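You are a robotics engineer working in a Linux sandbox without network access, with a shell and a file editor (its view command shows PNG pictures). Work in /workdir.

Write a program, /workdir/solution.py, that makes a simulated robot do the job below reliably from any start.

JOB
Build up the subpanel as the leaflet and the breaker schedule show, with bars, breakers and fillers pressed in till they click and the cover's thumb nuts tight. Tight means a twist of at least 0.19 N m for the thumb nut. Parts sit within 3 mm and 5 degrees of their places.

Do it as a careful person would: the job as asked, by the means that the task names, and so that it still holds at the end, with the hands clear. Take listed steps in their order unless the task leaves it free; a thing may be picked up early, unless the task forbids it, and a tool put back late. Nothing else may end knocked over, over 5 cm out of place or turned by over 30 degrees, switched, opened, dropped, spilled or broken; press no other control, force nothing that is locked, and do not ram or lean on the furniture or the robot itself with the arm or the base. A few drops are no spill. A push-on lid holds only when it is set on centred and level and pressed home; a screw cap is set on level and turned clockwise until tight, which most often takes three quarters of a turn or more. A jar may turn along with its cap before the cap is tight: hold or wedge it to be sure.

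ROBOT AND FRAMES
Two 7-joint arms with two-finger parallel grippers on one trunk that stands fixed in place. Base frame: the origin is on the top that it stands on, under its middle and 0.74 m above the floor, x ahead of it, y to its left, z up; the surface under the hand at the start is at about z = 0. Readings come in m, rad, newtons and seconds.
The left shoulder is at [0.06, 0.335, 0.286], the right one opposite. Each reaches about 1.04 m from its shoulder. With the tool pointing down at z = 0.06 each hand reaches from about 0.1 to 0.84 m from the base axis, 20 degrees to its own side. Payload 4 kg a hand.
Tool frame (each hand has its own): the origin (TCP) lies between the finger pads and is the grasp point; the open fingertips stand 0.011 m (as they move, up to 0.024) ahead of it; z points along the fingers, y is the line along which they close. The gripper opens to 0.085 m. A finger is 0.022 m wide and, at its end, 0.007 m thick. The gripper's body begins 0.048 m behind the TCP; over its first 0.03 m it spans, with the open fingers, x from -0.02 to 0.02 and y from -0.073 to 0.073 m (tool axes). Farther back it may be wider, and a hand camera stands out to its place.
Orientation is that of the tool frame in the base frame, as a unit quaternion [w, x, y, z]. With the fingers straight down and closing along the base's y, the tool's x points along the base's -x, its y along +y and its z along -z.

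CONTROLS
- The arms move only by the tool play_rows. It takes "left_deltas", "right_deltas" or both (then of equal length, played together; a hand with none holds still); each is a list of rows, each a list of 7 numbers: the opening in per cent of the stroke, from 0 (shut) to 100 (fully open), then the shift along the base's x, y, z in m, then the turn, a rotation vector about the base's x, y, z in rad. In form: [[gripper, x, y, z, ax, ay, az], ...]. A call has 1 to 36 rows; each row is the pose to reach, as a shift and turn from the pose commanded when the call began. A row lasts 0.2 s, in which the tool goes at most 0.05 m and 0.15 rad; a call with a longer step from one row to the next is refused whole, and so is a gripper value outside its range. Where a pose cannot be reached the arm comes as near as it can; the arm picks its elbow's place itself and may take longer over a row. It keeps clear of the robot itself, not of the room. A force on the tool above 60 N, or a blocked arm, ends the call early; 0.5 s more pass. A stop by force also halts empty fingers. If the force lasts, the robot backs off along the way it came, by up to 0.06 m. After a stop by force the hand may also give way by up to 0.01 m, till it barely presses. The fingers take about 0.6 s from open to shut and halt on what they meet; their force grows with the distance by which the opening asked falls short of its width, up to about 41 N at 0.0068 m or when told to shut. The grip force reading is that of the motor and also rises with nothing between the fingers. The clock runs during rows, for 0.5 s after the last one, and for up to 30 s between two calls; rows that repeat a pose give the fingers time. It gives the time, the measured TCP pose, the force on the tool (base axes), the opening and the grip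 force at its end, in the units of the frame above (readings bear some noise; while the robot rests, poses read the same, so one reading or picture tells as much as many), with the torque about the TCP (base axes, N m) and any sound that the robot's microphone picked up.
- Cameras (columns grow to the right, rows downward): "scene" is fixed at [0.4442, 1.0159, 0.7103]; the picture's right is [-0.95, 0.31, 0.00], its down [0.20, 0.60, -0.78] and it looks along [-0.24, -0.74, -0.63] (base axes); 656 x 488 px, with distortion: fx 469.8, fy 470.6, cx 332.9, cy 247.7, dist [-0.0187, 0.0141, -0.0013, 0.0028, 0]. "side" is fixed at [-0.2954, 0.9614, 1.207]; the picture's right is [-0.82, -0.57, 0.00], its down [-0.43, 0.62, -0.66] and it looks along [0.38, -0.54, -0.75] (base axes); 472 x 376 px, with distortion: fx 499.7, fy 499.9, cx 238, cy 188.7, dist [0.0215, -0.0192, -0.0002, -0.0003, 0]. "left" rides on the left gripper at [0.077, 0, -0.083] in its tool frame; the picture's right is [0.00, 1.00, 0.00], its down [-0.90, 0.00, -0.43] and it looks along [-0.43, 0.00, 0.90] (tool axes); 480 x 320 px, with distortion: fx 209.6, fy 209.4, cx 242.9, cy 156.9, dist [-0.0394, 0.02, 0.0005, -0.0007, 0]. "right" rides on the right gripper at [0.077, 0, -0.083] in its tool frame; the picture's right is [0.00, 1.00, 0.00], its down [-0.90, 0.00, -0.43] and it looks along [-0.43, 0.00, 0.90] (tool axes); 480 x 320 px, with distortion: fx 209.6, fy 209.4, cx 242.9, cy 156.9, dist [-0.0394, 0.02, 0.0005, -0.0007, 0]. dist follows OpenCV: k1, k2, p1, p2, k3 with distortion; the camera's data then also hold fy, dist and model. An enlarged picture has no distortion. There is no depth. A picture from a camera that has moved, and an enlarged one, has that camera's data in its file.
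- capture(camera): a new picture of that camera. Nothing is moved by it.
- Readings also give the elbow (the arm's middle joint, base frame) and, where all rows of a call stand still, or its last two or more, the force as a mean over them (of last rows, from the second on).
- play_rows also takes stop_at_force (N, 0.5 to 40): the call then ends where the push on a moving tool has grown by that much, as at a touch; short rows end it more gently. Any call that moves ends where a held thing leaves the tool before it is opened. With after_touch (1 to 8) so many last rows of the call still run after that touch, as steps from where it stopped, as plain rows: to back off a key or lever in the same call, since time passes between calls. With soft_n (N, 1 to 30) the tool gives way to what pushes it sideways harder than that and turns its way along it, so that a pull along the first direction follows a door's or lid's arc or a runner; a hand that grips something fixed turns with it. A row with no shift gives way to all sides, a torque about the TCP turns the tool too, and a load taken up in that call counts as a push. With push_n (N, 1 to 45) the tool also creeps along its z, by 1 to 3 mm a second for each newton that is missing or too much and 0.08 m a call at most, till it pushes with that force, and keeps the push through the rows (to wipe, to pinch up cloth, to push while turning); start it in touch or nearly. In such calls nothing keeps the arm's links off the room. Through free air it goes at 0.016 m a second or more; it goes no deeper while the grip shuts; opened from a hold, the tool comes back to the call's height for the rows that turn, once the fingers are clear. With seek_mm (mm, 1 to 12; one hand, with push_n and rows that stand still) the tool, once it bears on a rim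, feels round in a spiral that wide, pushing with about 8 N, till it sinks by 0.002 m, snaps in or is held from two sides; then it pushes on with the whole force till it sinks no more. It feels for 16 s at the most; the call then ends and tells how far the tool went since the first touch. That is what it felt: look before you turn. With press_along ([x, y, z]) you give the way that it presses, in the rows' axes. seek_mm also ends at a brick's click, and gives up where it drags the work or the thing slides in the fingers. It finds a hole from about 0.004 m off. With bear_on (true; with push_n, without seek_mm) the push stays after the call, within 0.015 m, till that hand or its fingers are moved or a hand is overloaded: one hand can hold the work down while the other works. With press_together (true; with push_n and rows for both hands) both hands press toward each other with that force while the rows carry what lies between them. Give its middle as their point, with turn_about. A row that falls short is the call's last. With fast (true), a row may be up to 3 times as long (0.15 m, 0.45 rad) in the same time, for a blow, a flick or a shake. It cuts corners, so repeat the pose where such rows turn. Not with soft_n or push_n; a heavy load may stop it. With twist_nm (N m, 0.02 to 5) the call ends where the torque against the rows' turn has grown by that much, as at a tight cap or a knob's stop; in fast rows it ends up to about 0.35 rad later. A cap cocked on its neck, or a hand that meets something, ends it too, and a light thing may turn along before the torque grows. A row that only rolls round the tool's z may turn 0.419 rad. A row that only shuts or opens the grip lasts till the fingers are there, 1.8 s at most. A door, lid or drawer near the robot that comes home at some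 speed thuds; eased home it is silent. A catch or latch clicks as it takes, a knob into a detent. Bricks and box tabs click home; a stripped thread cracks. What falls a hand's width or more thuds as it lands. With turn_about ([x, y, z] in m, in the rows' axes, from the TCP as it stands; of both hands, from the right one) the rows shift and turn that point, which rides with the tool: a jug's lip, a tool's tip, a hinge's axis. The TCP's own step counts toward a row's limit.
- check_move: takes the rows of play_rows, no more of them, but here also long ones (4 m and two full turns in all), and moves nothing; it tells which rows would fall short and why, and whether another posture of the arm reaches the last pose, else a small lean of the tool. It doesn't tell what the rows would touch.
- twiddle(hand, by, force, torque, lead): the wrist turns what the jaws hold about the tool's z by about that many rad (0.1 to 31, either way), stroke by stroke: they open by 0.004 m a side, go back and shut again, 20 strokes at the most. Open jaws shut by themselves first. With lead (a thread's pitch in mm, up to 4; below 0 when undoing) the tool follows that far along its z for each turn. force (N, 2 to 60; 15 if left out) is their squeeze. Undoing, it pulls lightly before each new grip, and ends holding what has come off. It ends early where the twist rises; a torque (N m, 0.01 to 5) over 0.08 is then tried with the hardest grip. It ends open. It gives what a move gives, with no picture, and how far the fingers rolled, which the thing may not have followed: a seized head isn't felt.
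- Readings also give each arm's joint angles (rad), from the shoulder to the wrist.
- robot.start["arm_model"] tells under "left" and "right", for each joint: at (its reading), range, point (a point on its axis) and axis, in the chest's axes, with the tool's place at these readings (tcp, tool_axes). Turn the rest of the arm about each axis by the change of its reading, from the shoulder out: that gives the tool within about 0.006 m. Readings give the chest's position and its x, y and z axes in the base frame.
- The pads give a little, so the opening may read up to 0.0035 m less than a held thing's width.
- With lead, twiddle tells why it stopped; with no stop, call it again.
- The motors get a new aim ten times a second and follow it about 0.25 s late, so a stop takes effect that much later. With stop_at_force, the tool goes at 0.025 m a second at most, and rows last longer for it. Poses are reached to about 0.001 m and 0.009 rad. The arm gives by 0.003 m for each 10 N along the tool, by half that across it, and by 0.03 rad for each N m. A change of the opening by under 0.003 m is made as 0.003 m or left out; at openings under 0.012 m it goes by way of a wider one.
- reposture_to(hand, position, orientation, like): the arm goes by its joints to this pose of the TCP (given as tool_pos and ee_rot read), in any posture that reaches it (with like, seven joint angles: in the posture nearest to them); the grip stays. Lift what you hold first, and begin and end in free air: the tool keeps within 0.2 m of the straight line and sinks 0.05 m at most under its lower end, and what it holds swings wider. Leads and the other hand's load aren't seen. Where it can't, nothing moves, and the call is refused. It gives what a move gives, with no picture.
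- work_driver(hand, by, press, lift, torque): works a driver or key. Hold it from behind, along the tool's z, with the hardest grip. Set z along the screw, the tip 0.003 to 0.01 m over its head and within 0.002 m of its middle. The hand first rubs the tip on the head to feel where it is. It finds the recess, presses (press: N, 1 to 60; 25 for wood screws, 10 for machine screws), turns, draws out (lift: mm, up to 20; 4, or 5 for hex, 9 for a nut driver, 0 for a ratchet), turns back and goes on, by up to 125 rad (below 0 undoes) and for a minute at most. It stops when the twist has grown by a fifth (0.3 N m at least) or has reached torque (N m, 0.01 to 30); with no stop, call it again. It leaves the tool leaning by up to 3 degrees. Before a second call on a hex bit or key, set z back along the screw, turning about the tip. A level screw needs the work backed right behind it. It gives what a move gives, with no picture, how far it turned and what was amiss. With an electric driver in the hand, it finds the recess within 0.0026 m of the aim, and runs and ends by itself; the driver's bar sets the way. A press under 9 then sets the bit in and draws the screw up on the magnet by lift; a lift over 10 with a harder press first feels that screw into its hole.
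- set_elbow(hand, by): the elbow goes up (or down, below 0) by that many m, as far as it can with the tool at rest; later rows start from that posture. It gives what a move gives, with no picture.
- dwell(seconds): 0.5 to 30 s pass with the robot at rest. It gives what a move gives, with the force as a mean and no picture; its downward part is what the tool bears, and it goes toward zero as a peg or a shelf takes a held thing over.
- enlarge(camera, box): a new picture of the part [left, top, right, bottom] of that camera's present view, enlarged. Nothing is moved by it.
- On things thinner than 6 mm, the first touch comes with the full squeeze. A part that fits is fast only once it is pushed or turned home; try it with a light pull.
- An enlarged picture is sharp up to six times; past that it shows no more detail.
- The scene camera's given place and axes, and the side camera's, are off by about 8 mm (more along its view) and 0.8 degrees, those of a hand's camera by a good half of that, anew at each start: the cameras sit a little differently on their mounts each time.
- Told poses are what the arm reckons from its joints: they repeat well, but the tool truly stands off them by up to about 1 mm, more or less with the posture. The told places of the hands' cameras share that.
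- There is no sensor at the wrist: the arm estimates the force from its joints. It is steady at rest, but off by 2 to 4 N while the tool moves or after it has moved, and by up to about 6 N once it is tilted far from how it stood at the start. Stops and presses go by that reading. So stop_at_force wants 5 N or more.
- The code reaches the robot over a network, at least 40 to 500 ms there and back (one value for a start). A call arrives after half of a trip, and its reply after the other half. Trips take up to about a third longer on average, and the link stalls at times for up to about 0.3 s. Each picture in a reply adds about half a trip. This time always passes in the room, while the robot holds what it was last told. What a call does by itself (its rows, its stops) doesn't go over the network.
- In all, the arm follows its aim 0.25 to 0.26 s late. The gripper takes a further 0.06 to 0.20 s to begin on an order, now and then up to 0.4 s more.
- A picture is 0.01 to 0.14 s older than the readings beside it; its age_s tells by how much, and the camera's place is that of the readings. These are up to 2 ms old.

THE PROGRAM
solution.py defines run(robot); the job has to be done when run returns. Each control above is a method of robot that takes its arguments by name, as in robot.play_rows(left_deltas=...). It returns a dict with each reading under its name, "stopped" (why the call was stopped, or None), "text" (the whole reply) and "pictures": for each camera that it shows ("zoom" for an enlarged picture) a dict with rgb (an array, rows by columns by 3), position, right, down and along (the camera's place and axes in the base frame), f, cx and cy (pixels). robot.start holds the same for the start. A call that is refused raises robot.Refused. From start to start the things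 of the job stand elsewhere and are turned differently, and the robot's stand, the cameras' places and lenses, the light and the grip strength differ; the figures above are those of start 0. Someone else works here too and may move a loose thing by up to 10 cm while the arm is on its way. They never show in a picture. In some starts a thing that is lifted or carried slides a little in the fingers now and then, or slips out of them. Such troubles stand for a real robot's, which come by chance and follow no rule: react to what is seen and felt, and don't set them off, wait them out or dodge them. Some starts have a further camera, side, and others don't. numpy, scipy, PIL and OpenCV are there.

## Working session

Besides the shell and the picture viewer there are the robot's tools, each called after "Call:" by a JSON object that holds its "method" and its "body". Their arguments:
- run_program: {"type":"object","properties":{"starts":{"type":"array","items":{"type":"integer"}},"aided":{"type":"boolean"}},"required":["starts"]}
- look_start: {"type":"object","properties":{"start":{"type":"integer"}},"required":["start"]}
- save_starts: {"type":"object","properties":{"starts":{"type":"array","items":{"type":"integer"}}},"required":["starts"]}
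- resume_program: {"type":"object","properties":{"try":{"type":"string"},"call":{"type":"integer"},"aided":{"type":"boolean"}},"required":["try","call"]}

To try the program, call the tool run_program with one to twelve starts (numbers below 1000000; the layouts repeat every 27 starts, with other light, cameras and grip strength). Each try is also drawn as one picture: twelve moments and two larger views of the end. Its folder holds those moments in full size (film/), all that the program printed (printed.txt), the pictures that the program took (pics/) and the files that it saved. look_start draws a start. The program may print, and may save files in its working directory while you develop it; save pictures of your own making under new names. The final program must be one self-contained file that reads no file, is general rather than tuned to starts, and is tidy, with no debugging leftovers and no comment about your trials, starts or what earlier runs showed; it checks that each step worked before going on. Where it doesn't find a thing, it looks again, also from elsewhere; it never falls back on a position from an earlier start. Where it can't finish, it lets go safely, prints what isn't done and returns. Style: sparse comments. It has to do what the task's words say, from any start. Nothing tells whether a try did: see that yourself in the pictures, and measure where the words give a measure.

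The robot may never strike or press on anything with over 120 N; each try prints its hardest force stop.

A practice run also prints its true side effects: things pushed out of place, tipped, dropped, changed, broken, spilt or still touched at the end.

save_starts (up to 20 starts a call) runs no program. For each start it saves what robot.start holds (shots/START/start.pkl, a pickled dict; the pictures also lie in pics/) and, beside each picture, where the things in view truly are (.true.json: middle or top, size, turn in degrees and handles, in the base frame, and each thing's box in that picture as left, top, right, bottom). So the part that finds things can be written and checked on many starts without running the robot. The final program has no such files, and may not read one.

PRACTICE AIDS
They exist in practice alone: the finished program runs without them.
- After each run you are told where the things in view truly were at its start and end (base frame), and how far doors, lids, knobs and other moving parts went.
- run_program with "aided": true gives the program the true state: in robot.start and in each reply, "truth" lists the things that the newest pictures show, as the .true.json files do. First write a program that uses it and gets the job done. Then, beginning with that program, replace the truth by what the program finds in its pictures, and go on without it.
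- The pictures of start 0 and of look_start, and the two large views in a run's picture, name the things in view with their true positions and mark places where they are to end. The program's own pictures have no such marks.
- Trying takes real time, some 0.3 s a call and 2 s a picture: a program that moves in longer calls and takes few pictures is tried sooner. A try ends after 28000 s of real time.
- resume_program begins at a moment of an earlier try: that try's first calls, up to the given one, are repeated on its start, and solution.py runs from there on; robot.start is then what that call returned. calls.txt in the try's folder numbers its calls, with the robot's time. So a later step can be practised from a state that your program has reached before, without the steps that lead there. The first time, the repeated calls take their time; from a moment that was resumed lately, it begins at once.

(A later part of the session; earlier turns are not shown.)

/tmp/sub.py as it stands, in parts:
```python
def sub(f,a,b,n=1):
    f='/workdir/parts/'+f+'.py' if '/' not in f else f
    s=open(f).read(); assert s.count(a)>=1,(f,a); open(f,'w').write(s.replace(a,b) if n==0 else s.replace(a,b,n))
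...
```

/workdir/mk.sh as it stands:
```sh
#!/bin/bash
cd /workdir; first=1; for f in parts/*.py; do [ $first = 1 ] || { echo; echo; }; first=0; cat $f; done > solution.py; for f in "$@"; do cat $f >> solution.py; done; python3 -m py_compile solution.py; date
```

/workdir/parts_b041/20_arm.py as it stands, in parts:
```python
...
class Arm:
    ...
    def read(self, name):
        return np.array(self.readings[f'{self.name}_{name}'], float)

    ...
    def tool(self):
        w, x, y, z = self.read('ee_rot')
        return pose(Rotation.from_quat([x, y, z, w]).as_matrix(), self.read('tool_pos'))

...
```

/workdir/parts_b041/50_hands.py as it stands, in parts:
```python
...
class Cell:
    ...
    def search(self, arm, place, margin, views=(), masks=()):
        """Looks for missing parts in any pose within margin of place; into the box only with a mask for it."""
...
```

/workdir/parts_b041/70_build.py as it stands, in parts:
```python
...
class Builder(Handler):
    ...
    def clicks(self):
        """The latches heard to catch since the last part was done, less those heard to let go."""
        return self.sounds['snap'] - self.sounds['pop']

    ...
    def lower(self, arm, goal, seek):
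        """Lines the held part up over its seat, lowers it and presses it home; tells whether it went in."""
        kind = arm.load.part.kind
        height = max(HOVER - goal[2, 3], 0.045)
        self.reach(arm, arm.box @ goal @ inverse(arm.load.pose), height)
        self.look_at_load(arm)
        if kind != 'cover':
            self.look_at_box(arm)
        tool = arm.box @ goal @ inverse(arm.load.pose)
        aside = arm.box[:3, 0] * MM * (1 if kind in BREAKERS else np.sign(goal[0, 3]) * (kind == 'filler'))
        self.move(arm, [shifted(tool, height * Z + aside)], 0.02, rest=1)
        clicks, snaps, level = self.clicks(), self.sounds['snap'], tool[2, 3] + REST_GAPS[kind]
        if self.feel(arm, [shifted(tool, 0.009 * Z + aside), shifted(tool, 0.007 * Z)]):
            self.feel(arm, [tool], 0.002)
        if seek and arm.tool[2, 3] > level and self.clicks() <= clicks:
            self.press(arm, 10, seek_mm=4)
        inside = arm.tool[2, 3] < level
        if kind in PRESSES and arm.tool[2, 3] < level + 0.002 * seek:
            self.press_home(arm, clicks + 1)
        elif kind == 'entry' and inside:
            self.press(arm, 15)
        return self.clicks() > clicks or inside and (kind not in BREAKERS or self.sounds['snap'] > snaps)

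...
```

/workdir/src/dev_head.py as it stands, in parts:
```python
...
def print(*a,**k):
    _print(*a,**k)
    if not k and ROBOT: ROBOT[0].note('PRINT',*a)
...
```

```bash
cd /workdir && cat src/sf.py | head -60; cat src/dev_head.py | sed -n 1,140p
```

```text
# show fits: sf.py rundir call [call...]
exec(open('/workdir/src/offline.py').read())
def lv(d,n):
    p=pickle.load(open(f'{d}/views/{n}.pkl','rb')); a=FakeArm(p['hand']); a.tool,a.opening,a.camera_error,a.wood=p['tool'],p['opening'],p['error'],p['wood']
    v=View(p,a); v.rgb=p['rgb']; return v
if __name__=='__main__':
    d=sys.argv[1]; F=pickle.load(open(d+'/fits.pkl','rb')); ims=[]
    for n in map(int,sys.argv[2:]):
        v=lv(d,n); im=draw(v,[(BOX if k=='box' else SHAPES[k],T) for m,k,T,*_ in F if m==n],2 if len(sys.argv)<7 else 1)
        cv2.putText(im,str(n),(5,20),0,0.6,(0,255,0),2); ims.append(im)
    mont(ims,2 if len(ims)<5 else 3,'/workdir/v/a.png',0.7 if 1<len(ims)<5 else 1)


import pickle, time as _time, os as _os, sys as _sys, traceback as _tb
np.set_printoptions(precision=2, suppress=True, linewidth=200)
class Recorder:
    def __init__(s, robot, first=0):
        s._r=robot; s.t0=_time.time(); s.start=robot.start; s.Refused=robot.Refused; s.log=[]; s.truth=robot.start.get('truth'); s.t_robot=0; s.n=first; s.trace=open('trace.txt','w',buffering=1)
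        if not first: pickle.dump(robot.start,open('start.pkl','wb'))
    def note(s,*a): print('   ',*a,file=s.trace)
    def __getattr__(s,name):
        if name.startswith('_'): raise AttributeError(name)
        def f(**k):
            if _time.time()-s.t0>CAP: raise SystemExit('dev time cap')
            t=_time.time(); fr=_sys._getframe(1); stack=[]
            while fr and len(stack)<8:
                if fr.f_code.co_name not in ('ask','call','follow','move','picture','wrapped','run','<module>','<listcomp>') and 'solution' in fr.f_code.co_filename: stack.append(fr.f_code.co_name)
                fr=fr.f_back
            try: r=getattr(s._r,name)(**k)
            except s.Refused as e:
                s.log.append((name,k,str(e))); print(s.n,name,'REFUSED',e,file=s.trace); raise
            s.t_robot+=_time.time()-t; s.n+=1
            if r.get('truth'): s.truth=r['truth']
            d=dict(r); d['pictures']={c:{a:b for a,b in p.items() if a!='rgb'} for c,p in r.get('pictures',{}).items()}; d['dt']=_time.time()-t; d['n']=s.n
            s.log.append((name,k,d))
            h=k.get('hand') or k.get('camera') or ('left' if 'left_deltas' in k else 'right')
            line=f"{s.n} {r.get('time_s',0):.0f}s {name[:4]} {h[0]} {'<'.join(stack[:3])}"
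            if h+'_tool_pos' in r and name!='enlarge':
                line+=f" p{(np.array(r[h+'_tool_pos'])*1000).round(1)} F{np.array(r[h+'_wrist_force']).round(0)} w{r[h+'_grip_width']*1000:.1f}"
            extra={a:b for a,b in r.items() if not a.startswith(('left_','right_','chest')) and a not in ('time_s','text','pictures','truth') and 'joints allow' not in a and b}
            print(line,extra or '',file=s.trace); return r
        return f
    def dump(s): pickle.dump(s.log,open('log.pkl','wb'))
_View=View
_os.makedirs('views',exist_ok=True)
class View(_View):
    def __init__(s,z,a):
        _View.__init__(s,z,a); s.d=dict(z,hand=a.name,tool=a.tool,opening=a.opening,call=a.robot.n,error=a.camera_error,wood=a.wood)
        pickle.dump(s.d,open(f'views/{a.robot.n}.pkl','wb')); s.n=a.robot.n; s.d=None
def upgrade(s):
    if not isinstance(s.planes,list): s.planes=np.split(s.planes,s.first[1:]); s.balls=np.array([ball(x) for x in s.solids])
def save_state(c,tag):
    robot=c.arms[0].robot
    st=dict(n=robot.n,readings={k:v for k,v in c.arms[0].readings.items() if k.startswith(('left_','right_'))},
        arms=[{k:v for k,v in vars(a).items() if k not in('robot','readings','load','sounds')} for a in c.arms],
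        table={k:v for k,v in vars(c.table).items() if k not in('parts','built','phantoms')},parts=[(p.kind,p.name,p.pose,p.score) for p in c.table.parts],
        built=vars(c.table.built),rest={k:v for k,v in vars(c).items() if k in ('needed','done')})
    st['table']['clutter']=st['table']['clutter'].astype(np.float16)
    import gzip
    pickle.dump(st,gzip.open(f'state_{tag}.pkl','wb',1)); robot.note('STATE',tag,'at call',robot.n)
def load_state(cls,robot,path):
    import gzip
    st=pickle.load(gzip.open(path,'rb')); c=cls.__new__(cls); c.arms=[]; c.barred=[]; c.backdrops={}; c.sounds=Counter()
    robot=Recorder(robot,st['n']) if robot is not None else None
    for d in st['arms']:
        a=Arm.__new__(Arm); vars(a).update(d); a.robot=robot; a.readings=st['readings']; a.load=None; a.sounds=c.sounds; c.arms.append(a)
    c.table=Table.__new__(Table); vars(c.table).update(st['table']); c.table.clutter=c.table.clutter.astype(np.float32)
    c.table.posts=[(p[0],p[-1]) for p in c.table.posts]; c.table.phantoms=[]; c.table.familiar=getattr(c.table,"familiar",cv2.dilate(c.table.strange.astype(np.uint8),disc(5))>0); c.table.parts=[Part(*p) for p in st['parts']]; c.table.built=Shape.__new__(Shape); vars(c.table.built).update(st['built']); upgrade(c.table.built); vars(c).update(st['rest'])
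    return c,robot
def spy(cls,name,after):
    f=getattr(cls,name)
    def wrapped(s,*a,**k):
        before=dict(parts=list(s.table.parts),load=[x.load for x in s.arms],box=[x.box for x in s.arms],poses=[x.pose for x in a if isinstance(x,Part)])
        try: r=f(s,*a,**k)
        except Trouble as e: r=e
        try: after(s,a,r,before)
        except Exception as e: s.arms[0].robot.note('SPY ERROR',name,repr(e))
        if isinstance(r,Trouble): raise r
        return r
    setattr(cls,name,wrapped)
def dpose(A,B,R=np.eye(3)):
    s=step_between(A,B); return np.r_[s[:3]@R*1000,np.degrees(s[3:]@R)].round(1)
FITS=[]
NAMES={'cable entry':'entry','subpanel cover':'cover','double breaker':'double','single breaker':'single','neutral bar':'bar','ground bar':'bar','filler plate':'filler','thumb nut':'nut'}
def _rec(robot,kind,T,prior=None):
    FITS.append((robot.n,kind,T,prior,robot.truth)); pickle.dump(FITS,open('fits.pkl','wb'))
def _true(robot,kind,T):
    tr=robot.truth; tr=tr['things'] if isinstance(tr,dict) else tr or []
    c=apply(T,SHAPES[kind].centre); t=min((t for t in tr if NAMES.get(t['name'])==kind),key=lambda t:np.linalg.norm(c-t['centre']),default=None)
    return f"true-est {((t['centre']-c)*1000).round(1)} z{t['centre'][2]} tilt {t['tilt']} yaw {t['yaw']}" if t else ''
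_refit=refit; LASTFIT=[None]
def refit(*a,**k):
    LASTFIT[0]=_refit(*a,**k); return LASTFIT[0]
def _load(s,a,r,b):
    arm=a[0]; i=s.arms.index(arm)
    if isinstance(r,Trouble): arm.robot.note('load lost',r); _rec(arm.robot,b['load'][i].part.kind,arm.tool@b['load'][i].pose); return
    T=arm.tool@arm.load.pose
    arm.robot.note('load moved',dpose(b['load'][i].pose,arm.load.pose),r,_true(arm.robot,arm.load.part.kind,T)); _rec(arm.robot,arm.load.part.kind,T,arm.tool@b['load'][i].pose)
def _box(s,a,r,b):
    arm=a[0]; i=s.arms.index(arm)
    if isinstance(r,Trouble): arm.robot.note('box lost',r); _rec(arm.robot,'box',arm.box); return
    r=LASTFIT[0]; arm.robot.note('box moved',dpose(b['box'][i],arm.box),'support %.2f'%r.support); _rec(arm.robot,'box',r.pose,b['box'][i])
def _sight(s,a,r,b):
    a[0].robot.note('sight',a[1].name,dpose(b['poses'][0],a[1].pose),r if isinstance(r,Trouble) else 'score %.2f'%a[1].score,_true(a[0].robot,a[1].kind,a[1].pose)); _rec(a[0].robot,a[1].kind,a[1].pose,b['poses'][0])
def _inspect(s,a,r,b):
    arm,part,goal=a[:3]; T=arm.box@goal
    if isinstance(r,Trouble): arm.robot.note('inspect',r); return
    ok,r=r,LASTFIT[0]; arm.robot.note('inspect',ok,part.name,dpose(T,r.pose),'support %.2f'%r.support,'| seat',_true(arm.robot,part.kind,T)); _rec(arm.robot,part.kind,r.pose,T)
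def _lower(s,a,r,b):
    a[0].robot.note('lower',r,'gap %.1f'%((a[0].tool@a[0].load.pose-a[0].box@a[1])[2,3]*1000) if a[0].load else '')
def _choose(s,a,r,b):
    s.arms[0].robot.note('choose',r if isinstance(r,Trouble) else (r[0].name,r[0].centre.round(3),r[2],r[3].arm.name))
def _stock(s,a,r,b):
    s.arms[0].robot.note('stock missing',dict(s.missing()),[(p.name[:2],*(p.centre*1000).round().astype(int).tolist(),float(round(p.score,2))) for p in s.table.parts if p not in b['parts']])
def _secure(s,a,r,b):
    if s.sounds['pop'] or not r: s.arms[0].robot.note('secure',r,dict(s.sounds))
for _n,_f in dict(secure=_secure,look_at_load=_load,look_at_box=_box,sight=_sight,inspect=_inspect,lower=_lower,choose=_choose,take_stock=_stock).items(): spy(Builder,_n,_f)
_ff=find_fallen
def find_fallen(name,views,masks,table,area):
    place=TABLE.point(*np.argwhere(area).mean(0))
    robot=views[0].arm.robot; t=_time.process_time(); part=_ff(name,views,masks,table,area)
    pickle.dump(dict(name=name,views=[v.n for v in views],ref=next((b[0].n for b in CELLS[0].backdrops.values() if np.abs(b[0].tool-views[0].tool).max()<0.015),None),place=place,box=table.box,built=vars(table.built),parts=[(p.kind,p.name,p.pose,p.score) for p in table.parts],found=part and (part.pose,part.score),truth=robot.truth),open(f'fallen_{robot.n}.pkl','wb'))
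    robot.note('fallen',name,'%.0fs'%(_time.process_time()-t),*((apply(inverse(table.box),part.centre)*1000,'up',part.pose[2,:3],'support %.2f'%part.score,_true(robot,part.kind,part.pose)) if part else ['not found']))
    if part: _rec(robot,part.kind,part.pose)
    return part
CELLS=[]
_print=print
def print(*a,**k):
    _print(*a,**k)
    if not k and ROBOT: ROBOT[0].note('PRINT',*a)
ROBOT=[]
```

```bash
cd /workdir && python3 src/sf.py runs/041_start251 525 532 533 642
```

```text
(no output)
```

View /workdir/v/a.png

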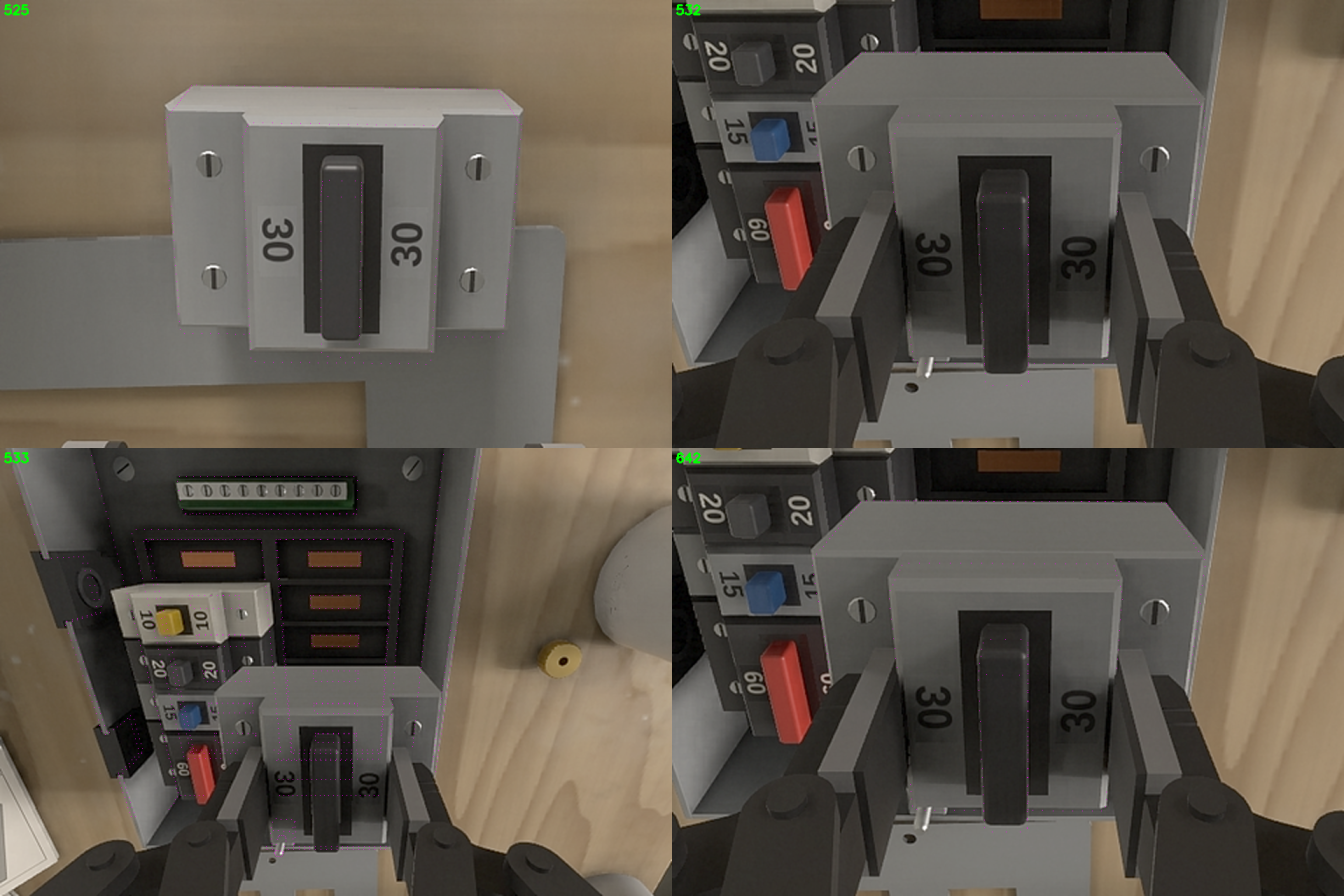

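```bash
cd /workdir && cat > solution.py <<'E'
import numpy as np
def show(r,t=''):
    print(t,np.round(np.array(r['left_tool_pos'])*1000,1),np.round(r['left_wrist_force']),r.get('heard'),str(r['stopped'])[:60]); return 'snap' in str(r.get('heard'))
def run(robot):
    Z=[[0,0,0,0,0,0,0]]; r=robot.start
    def go(p,n=3):
        nonlocal r
        for _ in range(2):
            d=np.array(p)-r['left_tool_pos']; r=robot.play_rows(left_deltas=[[0,*d,0,0,0]]*n)
    def down():
        nonlocal r
        r=robot.play_rows(left_deltas=[[0,0,0,-0.002*k,0,0,0] for k in range(1,5)],stop_at_force=10); show(r,'down')
    r=robot.play_rows(left_deltas=[[0,0,0,0.008,0,0,0]]*3)
    go([0.2818,-0.2806,0.092]); show(r,'over'); down()
    r=robot.play_rows(left_deltas=Z*9, push_n=35, press_along=[0,0,-1])
    if show(r,'plain'): return
    r=robot.play_rows(left_deltas=[[0,0,0,0.005*k,0,0,0] for k in range(1,8)]); show(r,'up')
    go([0.2818,-0.2806,0.092]); show(r,'over'); down()
    r=robot.play_rows(left_deltas=Z*9, push_n=10, seek_mm=4, press_along=[0,0,-1]); show(r,'seek'); print(r['text'].split('\n')[-2:])
    r=robot.play_rows(left_deltas=Z*9, push_n=35, press_along=[0,0,-1]); show(r,'plain')
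E
```

```text
(no output)
```

Call:
{"method": "resume_program", "body": {"try": "041_start251", "call": 536}}

```text
start 251: the program ran to its end; ended at 1086 s after 11 calls; force stops 0; side effects: sub breaker6 is still touched; picture: runs/045_start251/film.png
truly, at the start (base frame, m): cable entry middle [0.18, -0.208, 0.017], turned 63.0 degrees; cable entry middle [0.243, -0.016, 0.017], turned 115.0 degrees; subpanel cover middle [0.399, 0.056, 0.016], turned 94.0 degrees; double breaker middle [0.276, -0.722, 0.025], turned 168.0 degrees; single breaker middle [0.501, -0.294, 0.012], turned -163.0 degrees; single breaker middle [0.308, -0.461, 0.012], turned 118.0 degrees; single breaker middle [0.132, -0.583, 0.012], turned 76.0 degrees; single breaker middle [0.299, -0.591, 0.012], turned 23.0 degrees; double breaker middle [0.096, -0.467, 0.025], turned -164.0 degrees; single breaker middle [0.494, -0.635, 0.012], turned 176.0 degrees; single breaker middle [0.454, -0.498, 0.012], turned 59.0 degrees; neutral bar middle [0.075, -0.091, 0.007], turned 91.0 degrees; ground bar middle [0.217, -0.568, 0.007], turned 2.0 degrees; filler plate middle [0.421, -0.75, 0.012], turned 28.0 degrees; thumb nut middle [0.122, -0.278, 0.008], turned -100.0 degrees; filler plate middle [0.408, -0.657, 0.012], turned 168.0 degrees
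truly, at the end (base frame, m): cable entry middle [0.424, -0.23, 0.044], turned -90.0 degrees; cable entry middle [0.424, -0.33, 0.044], turned -90.0 degrees; subpanel cover middle [0.341, 0.052, 0.016], turned 92.0 degrees; double breaker middle [0.359, -0.229, 0.051], turned -90.0 degrees; single breaker middle [0.359, -0.267, 0.051], turned -90.0 degrees; single breaker middle [0.359, -0.293, 0.051], turned -90.0 degrees; single breaker middle [0.359, -0.318, 0.051], turned -90.0 degrees; single breaker middle [0.299, -0.591, 0.012], turned 23.0 degrees; double breaker middle [0.281, -0.28, 0.051], turned 90.0 degrees; single breaker middle [0.494, -0.635, 0.012], turned 176.0 degrees; single breaker middle [0.281, -0.242, 0.051], turned 90.0 degrees; neutral bar middle [0.32, -0.182, 0.015], turned 90.0 degrees; ground bar middle [0.32, -0.378, 0.015], turned -90.0 degrees; filler plate middle [0.421, -0.75, 0.012], turned 28.0 degrees; thumb nut middle [0.122, -0.278, 0.008], turned -100.0 degrees; filler plate middle [0.408, -0.657, 0.012], turned 168.0 degrees
over [ 281.4 -280.9   92.2] [ 0.  0. -3.] None None
down [ 281.6 -279.8   85.7] [0. 4. 1.] None None
plain [ 281.6 -279.4   84.5] [-6. 17. 32.] None None
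up [ 281.4 -280.8   96.3] [ 0. -1. -5.] None None
over [ 281.7 -280.5   91.9] [-2. -0. -3.] None None
down [ 281.2 -279.8   88.1] [-2.  3.  5.] None None
seek [ 278.2 -273.9   85.1] [-0.  0. -2.] None stopped in row 9 (left hand): it sank and bears again, or is
['chest axes: [[1.0, 0.0, 0.0], [0.0, 1.0, 0.0], [0.0, 0.0, 1.0]]', 'stopped in row 9 (left hand): it sank and bears again, or is held from two sides; the commanded pose is now the measured one']
plain [ 281.1 -274.4   83.3] [ 0. 10. 32.] snap None
```

```bash
cd /workdir && python3 - <<'E'
exec(open('/workdir/src/sub.py').read())
sub('70_build',"if seek and arm.tool[2, 3] > level and self.clicks() <= clicks:","if seek and (arm.tool[2, 3] > level or kind in BREAKERS) and self.clicks() <= clicks:")
E
./mk.sh; python3 - <<'E'
import glob,re,collections
C=collections.defaultdict(list)
for d in sorted(glob.glob('/workdir/runs/0[34]*')):
    if d.split('/')[-1]<'034': continue
    try: T=open(d+'/trace.txt').read().split('\n')
    except: continue
    name=None
    for i,l in enumerate(T):
        m=re.search(r"choose \('([^']*)'",l)
        if m: name=m.group(1)
        if 'feel<pick<bring' in l and 'set_grip<close' not in T[i-1]:
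            w=float(re.search(r' w([\d.]+)',l).group(1))
            miss=any('missed' in x for x in T[i:i+6])
            C[(name if 'breaker' not in name else 'breaker',round(w/3)*3)].append((miss,d.split('/')[-1]))
for k in sorted(C): print(k,len(C[k]),sum(m for m,_ in C[k]),[d for m,d in C[k] if m])
E
sed -n 1,110p parts/40_plan.py
```

```text
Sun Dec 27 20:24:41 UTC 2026
('breaker', 33) 1 1 ['041_start244']
('breaker', 48) 511 0 []
('breaker', 51) 36 0 []
('breaker', 54) 12 0 []
('breaker', 60) 5 0 []
('breaker', 69) 38 0 []
('breaker', 84) 598 11 ['034_start136', '037_start162', '037_start165', '037_start176', '038_start196', '038_start208', '040_start219', '040_start233', '040_start241', '041_start252', '041_start259']
('cable entry', 21) 124 0 []
('cable entry', 24) 20 0 []
('cable entry', 48) 43 0 []
('cable entry', 57) 1 0 []
('cover', 33) 58 0 []
('filler', 18) 1 0 []
('filler', 33) 10 0 []
('filler', 39) 118 1 ['037_start168']
('filler', 57) 6 0 []
('ground bar', 18) 35 1 ['034_start140']
('ground bar', 33) 69 3 ['034_start155', '038_start190', '041_start253']
('neutral bar', 18) 10 0 []
('neutral bar', 33) 74 4 ['037_start180', '040_start238', '040_start240', '041_start256']
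('thumb nut', 33) 59 0 []
('thumb nut', 36) 77 1 ['040_start230']
('thumb nut', 45) 7 7 ['037_start167', '037_start167', '037_start167', '037_start167', '041_start248', '041_start248', '041_start248']
# ---------------------------------------------------------------- planning

SLACK, HOVER = 0.1, 0.1
# How much wider than a part the fingers stand to take it and to let it go.
PLAY, RELEASE = 0.009, 0.006
# The tool's pose in the part's frame; a hand that comes askew turns the part by skew as it shuts.
Grasp = namedtuple('Grasp', 'tool width play skew', defaults=(PLAY, np.eye(4)))
Move = namedtuple('Move', 'arm grasp goal')
LEAN = 57 * DEG
# The axis that a light part tips upright by itself, and from how far, when it is let go.
TIPPING = {'filler': (Z, 35 * DEG), 'nut': (Z, 25 * DEG), 'entry': (Y, 35 * DEG)}
PAD = block(np.arange(-10, 11, 2.5), [0], np.arange(-29, 0, 2.5)) * MM
AROUND = [heading(angle * DEG) for angle in range(0, 180, 30)]

# Closing axis, width and middle (mm) of the ways to hold a part for moving it.
ON_BREAKER = [(Y, 76, (0, 0, 28)), (Y, 40, (0, 0, 59)), (Z, 45, (0, 34, 22.5)), (Z, 45, (0, -34, 22.5)),
              (Z, 60, (0, 18, 30)), (Z, 60, (0, -18, 30))]
PINCHES = {'single': ON_BREAKER + [(X, 24.8, (0, 0, 30))],
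           'double': ON_BREAKER + [(X, 50.2, (0, 0, 30))],
           'bar': [(Z, 24, (0, y, 12)) for y in (0, -24, 24)] + [(X, 14, (0, 0, 9))],
           'entry': [(Y, 13.2, (0, 0, 19)), (X, 38, (0, 0, 19))],
           'filler': [(Y, 30, (0, 0, 19)), (X, 8, (0, 0, 19)), (Y, 47.6, (0, 0, 7)), (X, 24.6, (0, 0, 7))],
           'nut': [(closing, 25.6, (0, 0, 12)) for closing in AROUND],
           'cover': []}

# Closing axes, width, fingertip places (mm) and leans (degrees) of the ways to hold a part for seating it.
SEAT_HOLDS = {'single': ([Y], 40, [(0, 0, 45.5)], (0, 12, 24, 36)),
              'double': ([Y], 40, [(0, 0, 45.5)], (0, 12, 24, 36)),
              'bar': ([X], 8, [(0, 24, 16.4), (0, -24, 16.4)], (0, 10, 20)),
              'entry': ([Y], 13.2, [(0, 0, 14)], (0, 12, 24)),
              'filler': ([Y], 30, [(0, 0, 9.2)], (0, 12, 24, 36)),
              'cover': ([X, Y], 24, [(0, 0, 7)], (0, 12, 24)),
              'nut': (AROUND, 25.6, [(0, 0, 5)], (0, 8, 11))}
# The same for pressing on the parts that click; on a breaker the fingers stand astride the toggle.
PRESSES = {'single': ([Y], 18, [(0, 0, 60.5)], (0, 12, 24, 36), 10),
           'double': ([Y], 18, [(0, 0, 60.5)], (0, 12, 24, 36), 10),
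           'bar': ([Y], 0, [(0, 0, 24)], (0, 12, 24)),
           'filler': ([X, Y], 0, [(0, 0, 23.5)], (0, 12, 24, 36))}


def grasp_at(closing, approach, tip, width):
    return Grasp(pose(frame(closing, approach), tip - tip_reach(width) * approach), width)


def grasps_from_above(closings, width, tips, leans, edge=0):
    """With edge, leaning fingers stand so much aside that their lower edge comes over the place."""
    for closing, tip, lean, s in itertools.product(closings, tips, {*leans, *(-lean for lean in leans)}, (1, -1)):
        lift = 11 * np.sin(abs(lean) * DEG) + min(2, abs(lean) / 9)
        tip = tip + lift * Z - edge * np.sign(lean) * np.cross(closing, Z)
        yield grasp_at(s * closing, turn(lean * DEG * closing) @ -Z, tip * MM, width * MM)


def loose_grasps(kind, T, bold):
    """Holds of a part as it lies, with the fingers leaning; bold ones also come off centre or askew."""
    up, lowest = T[2, :3], apply(T, SHAPES[kind].corners)[:, 2].min()
    floor = 0.003 if lowest < 0.002 else lowest + 0.0045
    shifts = list(itertools.product((0, 0.007, -0.007), (0, 0.004, 0.009))) if bold else [(0, 0)]
    twists = np.array([(0, 0), (22, 0), (-22, 0), (0, 16), (0, -16)][:1 + 4 * bold]) * DEG
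    leans = np.array([0, 20, -20, 35, -35, 45, -45, 55, -55][:5 if bold else 9]) * DEG
    for closing, width, middle in PINCHES[kind]:
        if abs(closing @ up) < (0.7 if bold else 0.35):
            down = unit(closing * (closing @ up) - up)
            across = np.cross(closing, down)
            for (aside, lift), twist, lean, s in itertools.product(shifts, twists, leans, (1, -1)):
                approach = turn(lean * closing) @ down
                tip = np.array(middle) * MM + aside * across + 0.006 * approach
                play = 0.02 if twist.any() else PLAY
                skew = turn(twist @ (down, across))
                tilt = abs(skew @ closing @ up) * (width * MM + play + 0.014) / 2
                tip += up * (lift + max(0, floor + tilt + 0.011 * abs(np.sin(lean)) - apply(T, tip)[2]))
                yield grasp_at(s * closing, approach, tip, width * MM)._replace(play=play,
                                                                                skew=pose(skew, tip - skew @ tip))


def touches_on_top(kind, T, leans):
    """Ways to rest the shut fingertips, or an edge of them, on top of a part that lies on the table."""
    shape = SHAPES[kind]
    corners = apply(T, shape.corners)
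    spans = np.diag(np.ptp(shape.corners, axis=0))[np.abs(T[2, :3]) < 0.5]
    spots = apply(T, shape.centre + 0.3 * np.vstack([np.zeros(3), spans, -spans]))
    spots[:, 2] = corners[:, 2].max() - MM
    if corners[:, 2].min() < MM and spots[0, 2] < 0.06:
        for spot, yaw, (tilt, side) in itertools.product(
                spots[shape.contains(apply(inverse(T), spots))], np.arange(0, 360, 30) * DEG,
                [(0, 0), *itertools.product(np.array(leans) * DEG, np.arange(0, 360, 90) * DEG)]):
            R = tool_axes(yaw, tilt, yaw + side)
            edge = np.array([0.011 * np.cos(side), -0.007 * np.sin(side), 0]) * (tilt > 0)
            yield Grasp(inverse(T) @ pose(R, spot - R @ (edge + tip_reach(0) * Z)), 0, 0)


def hand_on(width, play):
    return hand_shape(round(min(STROKE, width + play) / MM))


def is_sound(kind, grasp, up):
    """Whether the open hand comes down over the part untouched, and both pads then bear on it."""
    shape, pads = SHAPES[kind], [PAD + (0, s * (grasp.width / 2 - MM), tip_reach(grasp.width)) for s in (-1, 1)]
    if min(shape.contains(apply(grasp.tool, pad)).sum() for pad in pads) < (3 if kind in TIPPING else 7):
        return False
    hand, tool = hand_on(grasp.width, grasp.play), grasp.skew @ grasp.tool
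    return not (shape.hides(apply(tool, hand.points[hand.points[:, 2] > -0.06]), 10 * up, MM).any()
                or hand.hides(apply(inverse(tool), shape.points), -10 * up @ tool[:3, :3], MM).any())


def sides_up(kind, toward):
    """The directions that may point up as the part is set down, the nearest to toward first."""
    ups = {tuple(rest.up * (x, y, 1)) for rest in USUAL_RESTS + ODD_RESTS if rest.kind == kind
           for x in (1, -1) for y in (1, -1)}
    if kind == 'nut':
        ups = {tuple(s * up) for up in (Z, *AROUND) for s in (1, -1)}
```

```bash
cd /workdir && grep -n "if seek" parts/70_build.py && cmp <(./mk.sh >/dev/null; cat solution.py) solution.py; sed -n 110,329p parts/40_plan.py; cat src/t40.py
```

```text
44:        if seek and (arm.tool[2, 3] > level or kind in BREAKERS) and self.clicks() <= clicks:
        ups = {tuple(s * up) for up in (Z, *AROUND) for s in (1, -1)}
    return sorted(np.array(sorted(ups)), key=lambda up: -up @ toward)


def settled(kind, T):
    """The pose in which a part comes to rest that is let go at T, just over the table."""
    shape, up = SHAPES[kind], T[:3, :3] @ sides_up(kind, T[2, :3])[0]
    T = nudged(T, np.r_[0, 0, 0, np.cross(up, Z) / np.sinc(np.arccos(min(1, up[2])) / np.pi)], apply(T, shape.centre))
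    return shifted(T, -apply(T, shape.corners)[:, 2].min() * Z)


def best_of(options):
    """The option that begins with the greatest ease."""
    return max(options, key=lambda option: option[0], default=None)


def ranked(options):
    return sorted((option for option in options if option[0] > 0), key=lambda option: -option[0])


class Planner:
    """Finds the next move that brings a part toward its seat, as if the parts in without were gone."""

    def __init__(self, cell, part, seat=np.eye(4), without=()):
        self.table, self.arms, self.barred = cell.table, cell.arms, cell.barred
        self.kind, self.seat, self.meetings = part.kind, cell.table.box @ seat, {}
        self.heights, self.around = (self.table.heights([part, *without], box) for box in (True, False))

    @cached_property
    def seatings(self):
        return self.ways_in(SEAT_HOLDS[self.kind])

    def ways_in(self, holds):
        """The handiest Moves that end with the part in its seat; a hand leans only where it has to."""
        angles = {'cover': [0], 'nut': range(0, 360, 30)}.get(self.kind, [0, 180])
        goals = [self.seat @ pose(turn(angle * DEG * Z)) for angle in angles]
        ways = []
        for arm, grasp in itertools.product(self.arms, grasps_from_above(*holds)):
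            rolls = self.kind == 'nut' and grasp.tool[2, 2] < -0.999
            wound = (goal for goal in goals if not rolls or arm.posture(goal @ grasp.tool)[6] < -1.9)
            for ease, goal in ranked((self.ease(arm, goal, grasp, self.around), goal) for goal in wound):
                if self.table.admits(hand_on(grasp.width, RELEASE), goal @ grasp.tool):
                    straightness = grasp.tool[2, 2] ** (200 if self.kind == 'nut' else 6)
                    ways.append((min(ease, 0.5) * straightness, Move(arm, grasp, goal)))
                    break
        return [way for way in ways if way[0] > 0.7 * best_of(ways)[0]]

    def ease(self, arm, T, grasp, heights=None):
        """Above 0 where the arm can come down to this hold of the part at T; the more the better."""
        tool, heights = T @ grasp.tool, self.heights if heights is None else heights
        slack = arm.slack(tool) if -tool[2, 2] > np.cos(LEAN) else 0
        if slack > SLACK:
            slack = min(slack, arm.slack(shifted(tool, HOVER * Z)) + 0.05)
        if slack <= SLACK or clearance(heights, hand_on(grasp.width, grasp.play), tool) < MM:
            return 0
        if any(arm is other and np.abs(step_between(tool, pose) * (5, 5, 5, 1, 1, 1)).max() < 0.15
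               for other, pose in self.barred):
            return 0
        return min(slack, 0.45) + 0.2 * (clearance(heights, hand_on(grasp.width, 0.024), tool) > 0)

    def snug_ease(self, arm, T, grasp):
        """The same for a hand that may also reach into the narrows of the box."""
        ease = self.ease(arm, T, grasp)
        if not ease and self.table.in_box(T[:3, 3], 0.05):
            ease = 0.5 * self.ease(arm, T, grasp, self.around)
            return ease and ease * self.table.admits(hand_on(grasp.width, grasp.play), T @ grasp.tool)
        return ease

    def direct(self, T):
        """The best way from T straight into the seat, with its ease."""
        judge = self.snug_ease if self.table.in_box(T[:3, 3]) else self.ease
        options = ranked((judge(move.arm, T, move.grasp), ease, move) for ease, move in self.seatings
                         if T[2, 2] > 0.97 or T[2, 2] > 0.8 and is_sound(self.kind, move.grasp, T[2, :3]))
        best = max(options, key=lambda option: option[0] + 4 * option[1], default=None)
        return best and best[::2]

    def holds(self, T, bold=False, up=None):
        """The sound holds of the part at T from which it can land with up upward, the handiest first."""
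        shape, options = SHAPES[self.kind], []
        grasps = (grasp for grasp in loose_grasps(self.kind, T, bold) if up is None or self.can_land(grasp, up))
        for arm, grasp in itertools.product(self.arms, grasps):
            ease = (self.snug_ease if bold else self.ease)(arm, T @ grasp.skew, grasp)
            lever = np.linalg.norm(apply(inverse(grasp.tool), shape.centre)[0])
            options.append((ease * (1 - 6 * lever) * (0.6 if grasp.play > PLAY else 1), arm, grasp))
        return (option for option in ranked(options) if is_sound(self.kind, option[2], T[2, :3]))

    @cached_property
    def spots(self):
        return self.table.spots(self.heights)

    def can_land(self, grasp, up):
        axis, tipping = TIPPING.get(self.kind, (Z, 0))
        return -grasp.tool[:3, 2] @ up > np.cos(LEAN + tipping * (abs(axis @ up) == 1))

    def landings(self, arm, grasp, up, near):
        """Poses at which the arm can let go of the part so that it rests with up upward, the handiest first."""
        if not self.can_land(grasp, up):
            return
        excess = np.arccos(min(1, -grasp.tool[:3, 2] @ up)) - LEAN
        if excess > 0:
            up = turn((excess + 2 * DEG) * unit(np.cross(grasp.tool[:3, 2], up))) @ up
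        T = resting(self.kind, up)
        flat, hand = apply(T, SHAPES[self.kind].corners), apply(T @ grasp.tool, hand_on(grasp.width, 0).corners)
        lift = np.clip(1.5 * MM - hand[:, 2].min(), 0, 0.007 * (self.kind in TIPPING)) * Z
        spots = self.spots[self.spots[:, 2] > np.hypot(flat[:, 0], flat[:, 1]).max() + 0.002]
        reach = np.linalg.norm(spots[:, :2] - arm.shoulder[:2], axis=1)
        costs = (0.3 * np.linalg.norm(spots[:, :2] - near[:2], axis=1) + np.maximum(np.abs(reach - 0.42), 0.1)
                 - 2 * np.minimum(spots[:, 2], 0.07))
        chosen = []
        for spot in spots[np.argsort(costs)] * (1, 1, 0):
            if len(chosen) < 30 and all(np.linalg.norm(spot - other) > 0.05 for other in chosen):
                chosen.append(spot)
                poses = [pose(turn(yaw * DEG * Z), spot + lift) @ T for yaw in range(0, 360, 30)]
                yield from ranked((self.ease(arm, goal, grasp), goal) for goal in poses)

    def set_upright(self, arm, grasp, near, tries=90):
        """Where to stand the held part so that it can go into its seat from there."""
        options = []
        for ease, T in itertools.islice(self.landings(arm, grasp, Z, near), tries):
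            onward = self.direct(settled(self.kind, T))
            if onward:
                options.append((min(ease, onward[0]), T))
                if options[-1][0] > 0.5:
                    break
        return best_of(options)

    def by_table(self, T, tries=8):
        options = []
        for ease, arm, grasp in itertools.islice(self.holds(T, up=Z), tries):
            landing = self.set_upright(arm, grasp, self.table.box[:3, 3], 12 * tries)
            if landing:
                options.append((min(ease, landing[0]) + 0.3 * min(-grasp.tool[2, 2], -(T @ grasp.tool)[2, 2]),
                                Move(arm, grasp, landing[1])))
                if options[-1][0] > 0.7:
                    break
        return best_of(options)

    def meeting(self, arm, grasp):
        """Where a bar held on its side is passed to the other hand: (ease, its pose, the other's hold)."""
        key = arm, (grasp.tool.round(3) + 0).tobytes()
        if key not in self.meetings:
            other, end = self.arms[arm is self.arms[0]], np.sign(grasp.tool[1, 3])
            theirs = next(hold for hold in grasps_from_above(*SEAT_HOLDS['bar'][:3], [0])
                          if hold.tool[1, 3] * end < 0 > hold.tool[1, 0] * end)
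            options = []
            for x, y, yaw in itertools.product((0.24, 0.3, 0.36), np.linspace(-0.15, 0.15, 7), range(0, 360, 15)):
                T = shifted(resting('bar', unit(Z - np.sign(grasp.tool[0, 2]) * X), (x, y), yaw * DEG), 0.13 * Z)
                if (T @ grasp.tool)[1, 2] * arm.side < -0.45:
                    slack = min(arm.slack(T @ grasp.tool), other.slack(T @ theirs.tool))
                    over_box = self.table.in_box(T[:3, 3], 0.04)
                    options.append((min(slack, 0.45) - 0.1 * over_box - 0.1 * abs(y), T, theirs))
            self.meetings[key] = best_of(options)
        return self.meetings[key]

    def by_hand(self, T):
        """A bar is taken by one end, with the camera and any lean toward that end, and passed on."""
        options = []
        for ease, arm, grasp in self.holds(T) if self.kind == 'bar' else []:
            camera, _, approach, place = grasp.tool[1]
            if abs(grasp.tool[0, 2]) > 0.8 and camera * place > 0.01 and approach * place < 1e-4:
                meeting = self.meeting(arm, grasp)[0]
                if meeting > SLACK:
                    options.append((min(ease, meeting + 0.2) - 0.2 * abs(approach), Move(arm, grasp, None)))
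        return best_of(options)

    def after_pass(self, arm, grasp):
        for _, move in self.seatings:
            if move.arm is arm and np.allclose(move.grasp.tool, grasp.tool):
                return 'seat', move
        landing = self.set_upright(arm, grasp, self.table.box[:3, 3])
        if landing is None:
            raise Trouble('there is no room to stand the bar')
        return 'set down', Move(arm, grasp, landing[1])

    def onward(self, T, tries=8):
        for action, way in (('seat', self.direct), ('pass', self.by_hand),
                            ('set down', lambda T: self.by_table(T, tries))):
            option = way(T)
            if option:
                return action, option[1]

    def asides(self, T, bold):
        """Moves that lay the part elsewhere, first with the same side up."""
        for up in sides_up(self.kind, T[2, :3]):
            for _, arm, grasp in itertools.islice(self.holds(T, bold, up), 8):
                landings = itertools.islice(self.landings(arm, grasp, up, self.table.box[:3, 3]), 0, 150, 3)
                yield from (Move(arm, grasp, goal) for ease, goal in landings if ease > 0.3)

    def set_aside(self, T, suits, bold=False, tries=None):
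        for move in itertools.islice(self.asides(T, bold), tries):
            if suits(settled(self.kind, move.goal)):
                return 'set down', move

    def drag_out(self, T, leans):
        """A Move that draws the part along the table, under the shut fingertips, to where it can be held."""
        points = apply(T, SHAPES[self.kind].points)
        touches = ranked((self.ease(arm, T, grasp) * (0.5 - (T @ grasp.tool)[2, 2]), arm, grasp)
                         for arm, grasp in itertools.product(self.arms, touches_on_top(self.kind, T, leans)))[:12]
        for distance, angle in itertools.product((0.03, 0.06, 0.09, 0.12), range(0, 360, 15)):
            shifts = np.linspace(0, distance * heading(angle * DEG), 7)
            snags = [(self.heights[TABLE.cells(points + shift)] > points[:, 2] + MM).sum() for shift in shifts]
            if touches and max(snags) == snags[0] and not snags[-1]:
                ease, arm, grasp = best_of((min(self.ease(arm, shifted(T, shift), grasp) for shift in shifts[2::2])
                                            * ease, arm, grasp) for ease, arm, grasp in touches)
                if ease and next(self.holds(shifted(T, shifts[-1])), [0])[0] > 0.5:
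                    return 'drag', Move(arm, grasp, shifted(T, shifts[-1]))

    def next_move(self, T):
        """What to do with the part at T, and the Move; None where there is no way."""
        def suits(goal):
            return self.onward(goal, 2)

        def aside(bold):
            return (self.set_aside(T, suits, bold)
                    or self.set_aside(T, lambda goal: self.set_aside(goal, suits), bold, tries=8))

        if self.seatings:
            tippy = self.kind in TIPPING and abs(T[2, 2]) > 0.5
            return (self.onward(T) or aside(False) or self.drag_out(T, () if tippy else (15, 30)) or aside(True)
                    or self.drag_out(T, (15, 30, 45)))
# planner Monte Carlo on odd poses: t40 seed n kinds...
import sys; args=sys.argv[1:]; sys.argv=sys.argv[:1]
exec(open('/workdir/src/t4.py').read().split('def dry')[0]); cv2.setNumThreads(1)
rng=np.random.default_rng(int(args[0])); D=sorted(glob.glob('/workdir/runs/037_*'))
CASES={'eu':('entry',-Z,1),'ey':('entry',Y,1),'ex':('entry',X,1),'nu':('nut',-Z,16),'nx':('nut',X,16),'dy':('double',Y,4),'sy':('single',Y,5),'sx':('single',X,5),'dx':('double',X,4),'fx':('filler',ODD_RESTS[5].up,14),'fy':('filler',ODD_RESTS[6].up,14),'bx':('bar',X,3),'bz':('bar',Z,3),'nz':('nut',Z,16),'ez':('entry',Z,1),'fz':('filler',Z,14),'sz':('single',Z,5),'dz':('double',Z,4)}
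for case in args[2:]:
    kind,up,k=CASES[case]; res=[]; t0=time.time()
    for i in range(int(args[1])):
        d=D[rng.integers(len(D))]
        if not os.path.exists(d+f'/state_{k}.pkl'): continue
        c=cell_of(d,k); tb=c.table; name=STEPS[k][0]; seat=pose(p=np.array(STEPS[k][1])*MM)
        tb.parts=[p for p in tb.parts if p.name!=name]; H=tb.heights(); sh=SHAPES[kind]
        cells=np.argwhere(tb.field&(H==0))
        if os.environ.get('NEAR'):
            H=tb.surface(); H=np.maximum(H,tb.clutter); bx=TABLE.paint([apply(tb.box,BOX.corners)]); dist=CELL*cv2.distanceTransform(1-bx,cv2.DIST_L2,5)
            cells=np.argwhere((H==0)&(dist<sh.radius+0.006))
        while True:
            T=resting(kind,up,TABLE.point(*cells[rng.integers(len(cells))]),rng.uniform(0,6.28))
            if (H[TABLE.cells(apply(T,sh.points))]==0).all(): break
        part=Part(kind,name,T,2); tb.parts.append(part); txt=''; at=T[:2,3].round(2)
        for m in range(9):
            try: p,P,act,mv=c.choose(name,seat)
            except Trouble: txt+='FAIL'; break
            txt+='*'*(p is not part)+'~'*(mv.grasp.play>PLAY)+act[0+2*(act=='seat')]
            if act in('seat','pass'): break
            p.pose=settled(p.kind,mv.goal) if act!='drag' else mv.goal
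        else: txt+='LOOP'
        if os.environ.get('V'): print(txt,d[-3:],at,'%.0fs'%(time.time()-t0),flush=True)
        res.append(txt if txt[-1] in 'ap' else f'{txt}@{d[-3:]}{at}')
    print(case,'%.0fs'%(time.time()-t0),dict(Counter(res)),flush=True)
```

```bash
cd /workdir && grep -A200 "STEP 1[56]" runs/037_start167/trace.txt | grep -E "choose|PRINT|stock|sight |fallen|STEP|RESULT" | grep -v " enla " | sed 's/  */ /g; s/array(//' | cut -c1-150 | head -50
```

```text
 STEP 15 thumb nut
 choose ('thumb nut', [ 0.18, -0.42, 0.01]), 'set down', 'right')
 sight thumb nut [-1. 1. 0.1 -0. 0. 0. ] score 1.71 true-est [ 0.4 -1.2 0.5] z0.008 tilt 0 yaw -21.0
 PRINT Trouble with the thumb nut: the fingers missed the thumb nut
 stock missing {} [('th', 176, -389, 8, 1.66)]
 choose ('thumb nut', [ 0.18, -0.39, 0.01]), 'set down', 'left')
 sight thumb nut [ 0.7 -0.8 0.1 -0. -0. -0. ] score 1.66 true-est [-0. 0.8 0.4] z0.008 tilt 0 yaw -1.0
 PRINT Trouble with the thumb nut: the fingers missed the thumb nut
 stock missing {} [('th', 177, -402, 8, 1.63)]
 choose ('thumb nut', [ 0.18, -0.4 , 0.01]), 'set down', 'right')
 sight thumb nut [-0.4 0.1 0.2 -0. -0. 0. ] score 1.73 true-est [ 0.9 -0.2 0.3] z0.008 tilt 0 yaw 8.0
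 PRINT Trouble with the thumb nut: the fingers missed the thumb nut
 stock missing {} [('th', 177, -403, 7, 1.74)]
 choose ('thumb nut', [ 0.18, -0.4 , 0.01]), 'set down', 'left')
 sight thumb nut [ 0.6 -0.6 0.2 0. -0. 0. ] score 1.74 true-est [-0.2 1.3 0.3] z0.008 tilt 0 yaw 8.0
 PRINT Trouble with the thumb nut: the fingers missed the thumb nut
 stock missing {} [('th', 176, -418, 8, 1.69)]
 choose ('thumb nut', [ 0.18, -0.42, 0.01]), 'set down', 'right')
 sight thumb nut [-1.1 1.2 -0. -0. -0. 0. ] score 1.70 true-est [ 0.7 -1.2 0.5] z0.008 tilt 0 yaw 17.0
 PRINT Trouble with the thumb nut: the thumb nut slipped out of the fingers
 stock missing {'thumb nut': 1} []
 stock missing {} [('th', 355, -185, 13, 1.36)]
 choose ('thumb nut', [ 0.2 , -0.77, 0.01]), 'seat', 'right')
 sight thumb nut [-0.4 0.8 -0.3 -0. -0. 0. ] score 1.55 true-est [150.2 579.7 5.1] z0.012 tilt 90 yaw -164.0
 STEP 16 thumb nut
 choose ('thumb nut', [ 0.35, -0.18, 0.01]), 'set down', 'left')
 sight thumb nut [-0.7 -0.5 0. 0. 0. -1.9] score 1.50 true-est [-0.4 0.7 -0.7] z0.012 tilt 90 yaw -164.0
 choose ('thumb nut', [ 0.27, -0.14, 0.01]), 'set down', 'left')
 sight thumb nut [-0. 0. 0.1 0. -0. 0.8] score 1.52 true-est [ 0. 1.1 -0.8] z0.012 tilt 90 yaw 90.0
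 choose ('thumb nut', [ 0.27, -0.14, 0.01]), 'seat', 'right')
 sight thumb nut [ 0.8 2. -0.1 0. 0. -0. ] score 1.63 true-est [0.2 0. 0.4] z0.008 tilt 0 yaw -172.0
 PRINT The subpanel is built up.
```

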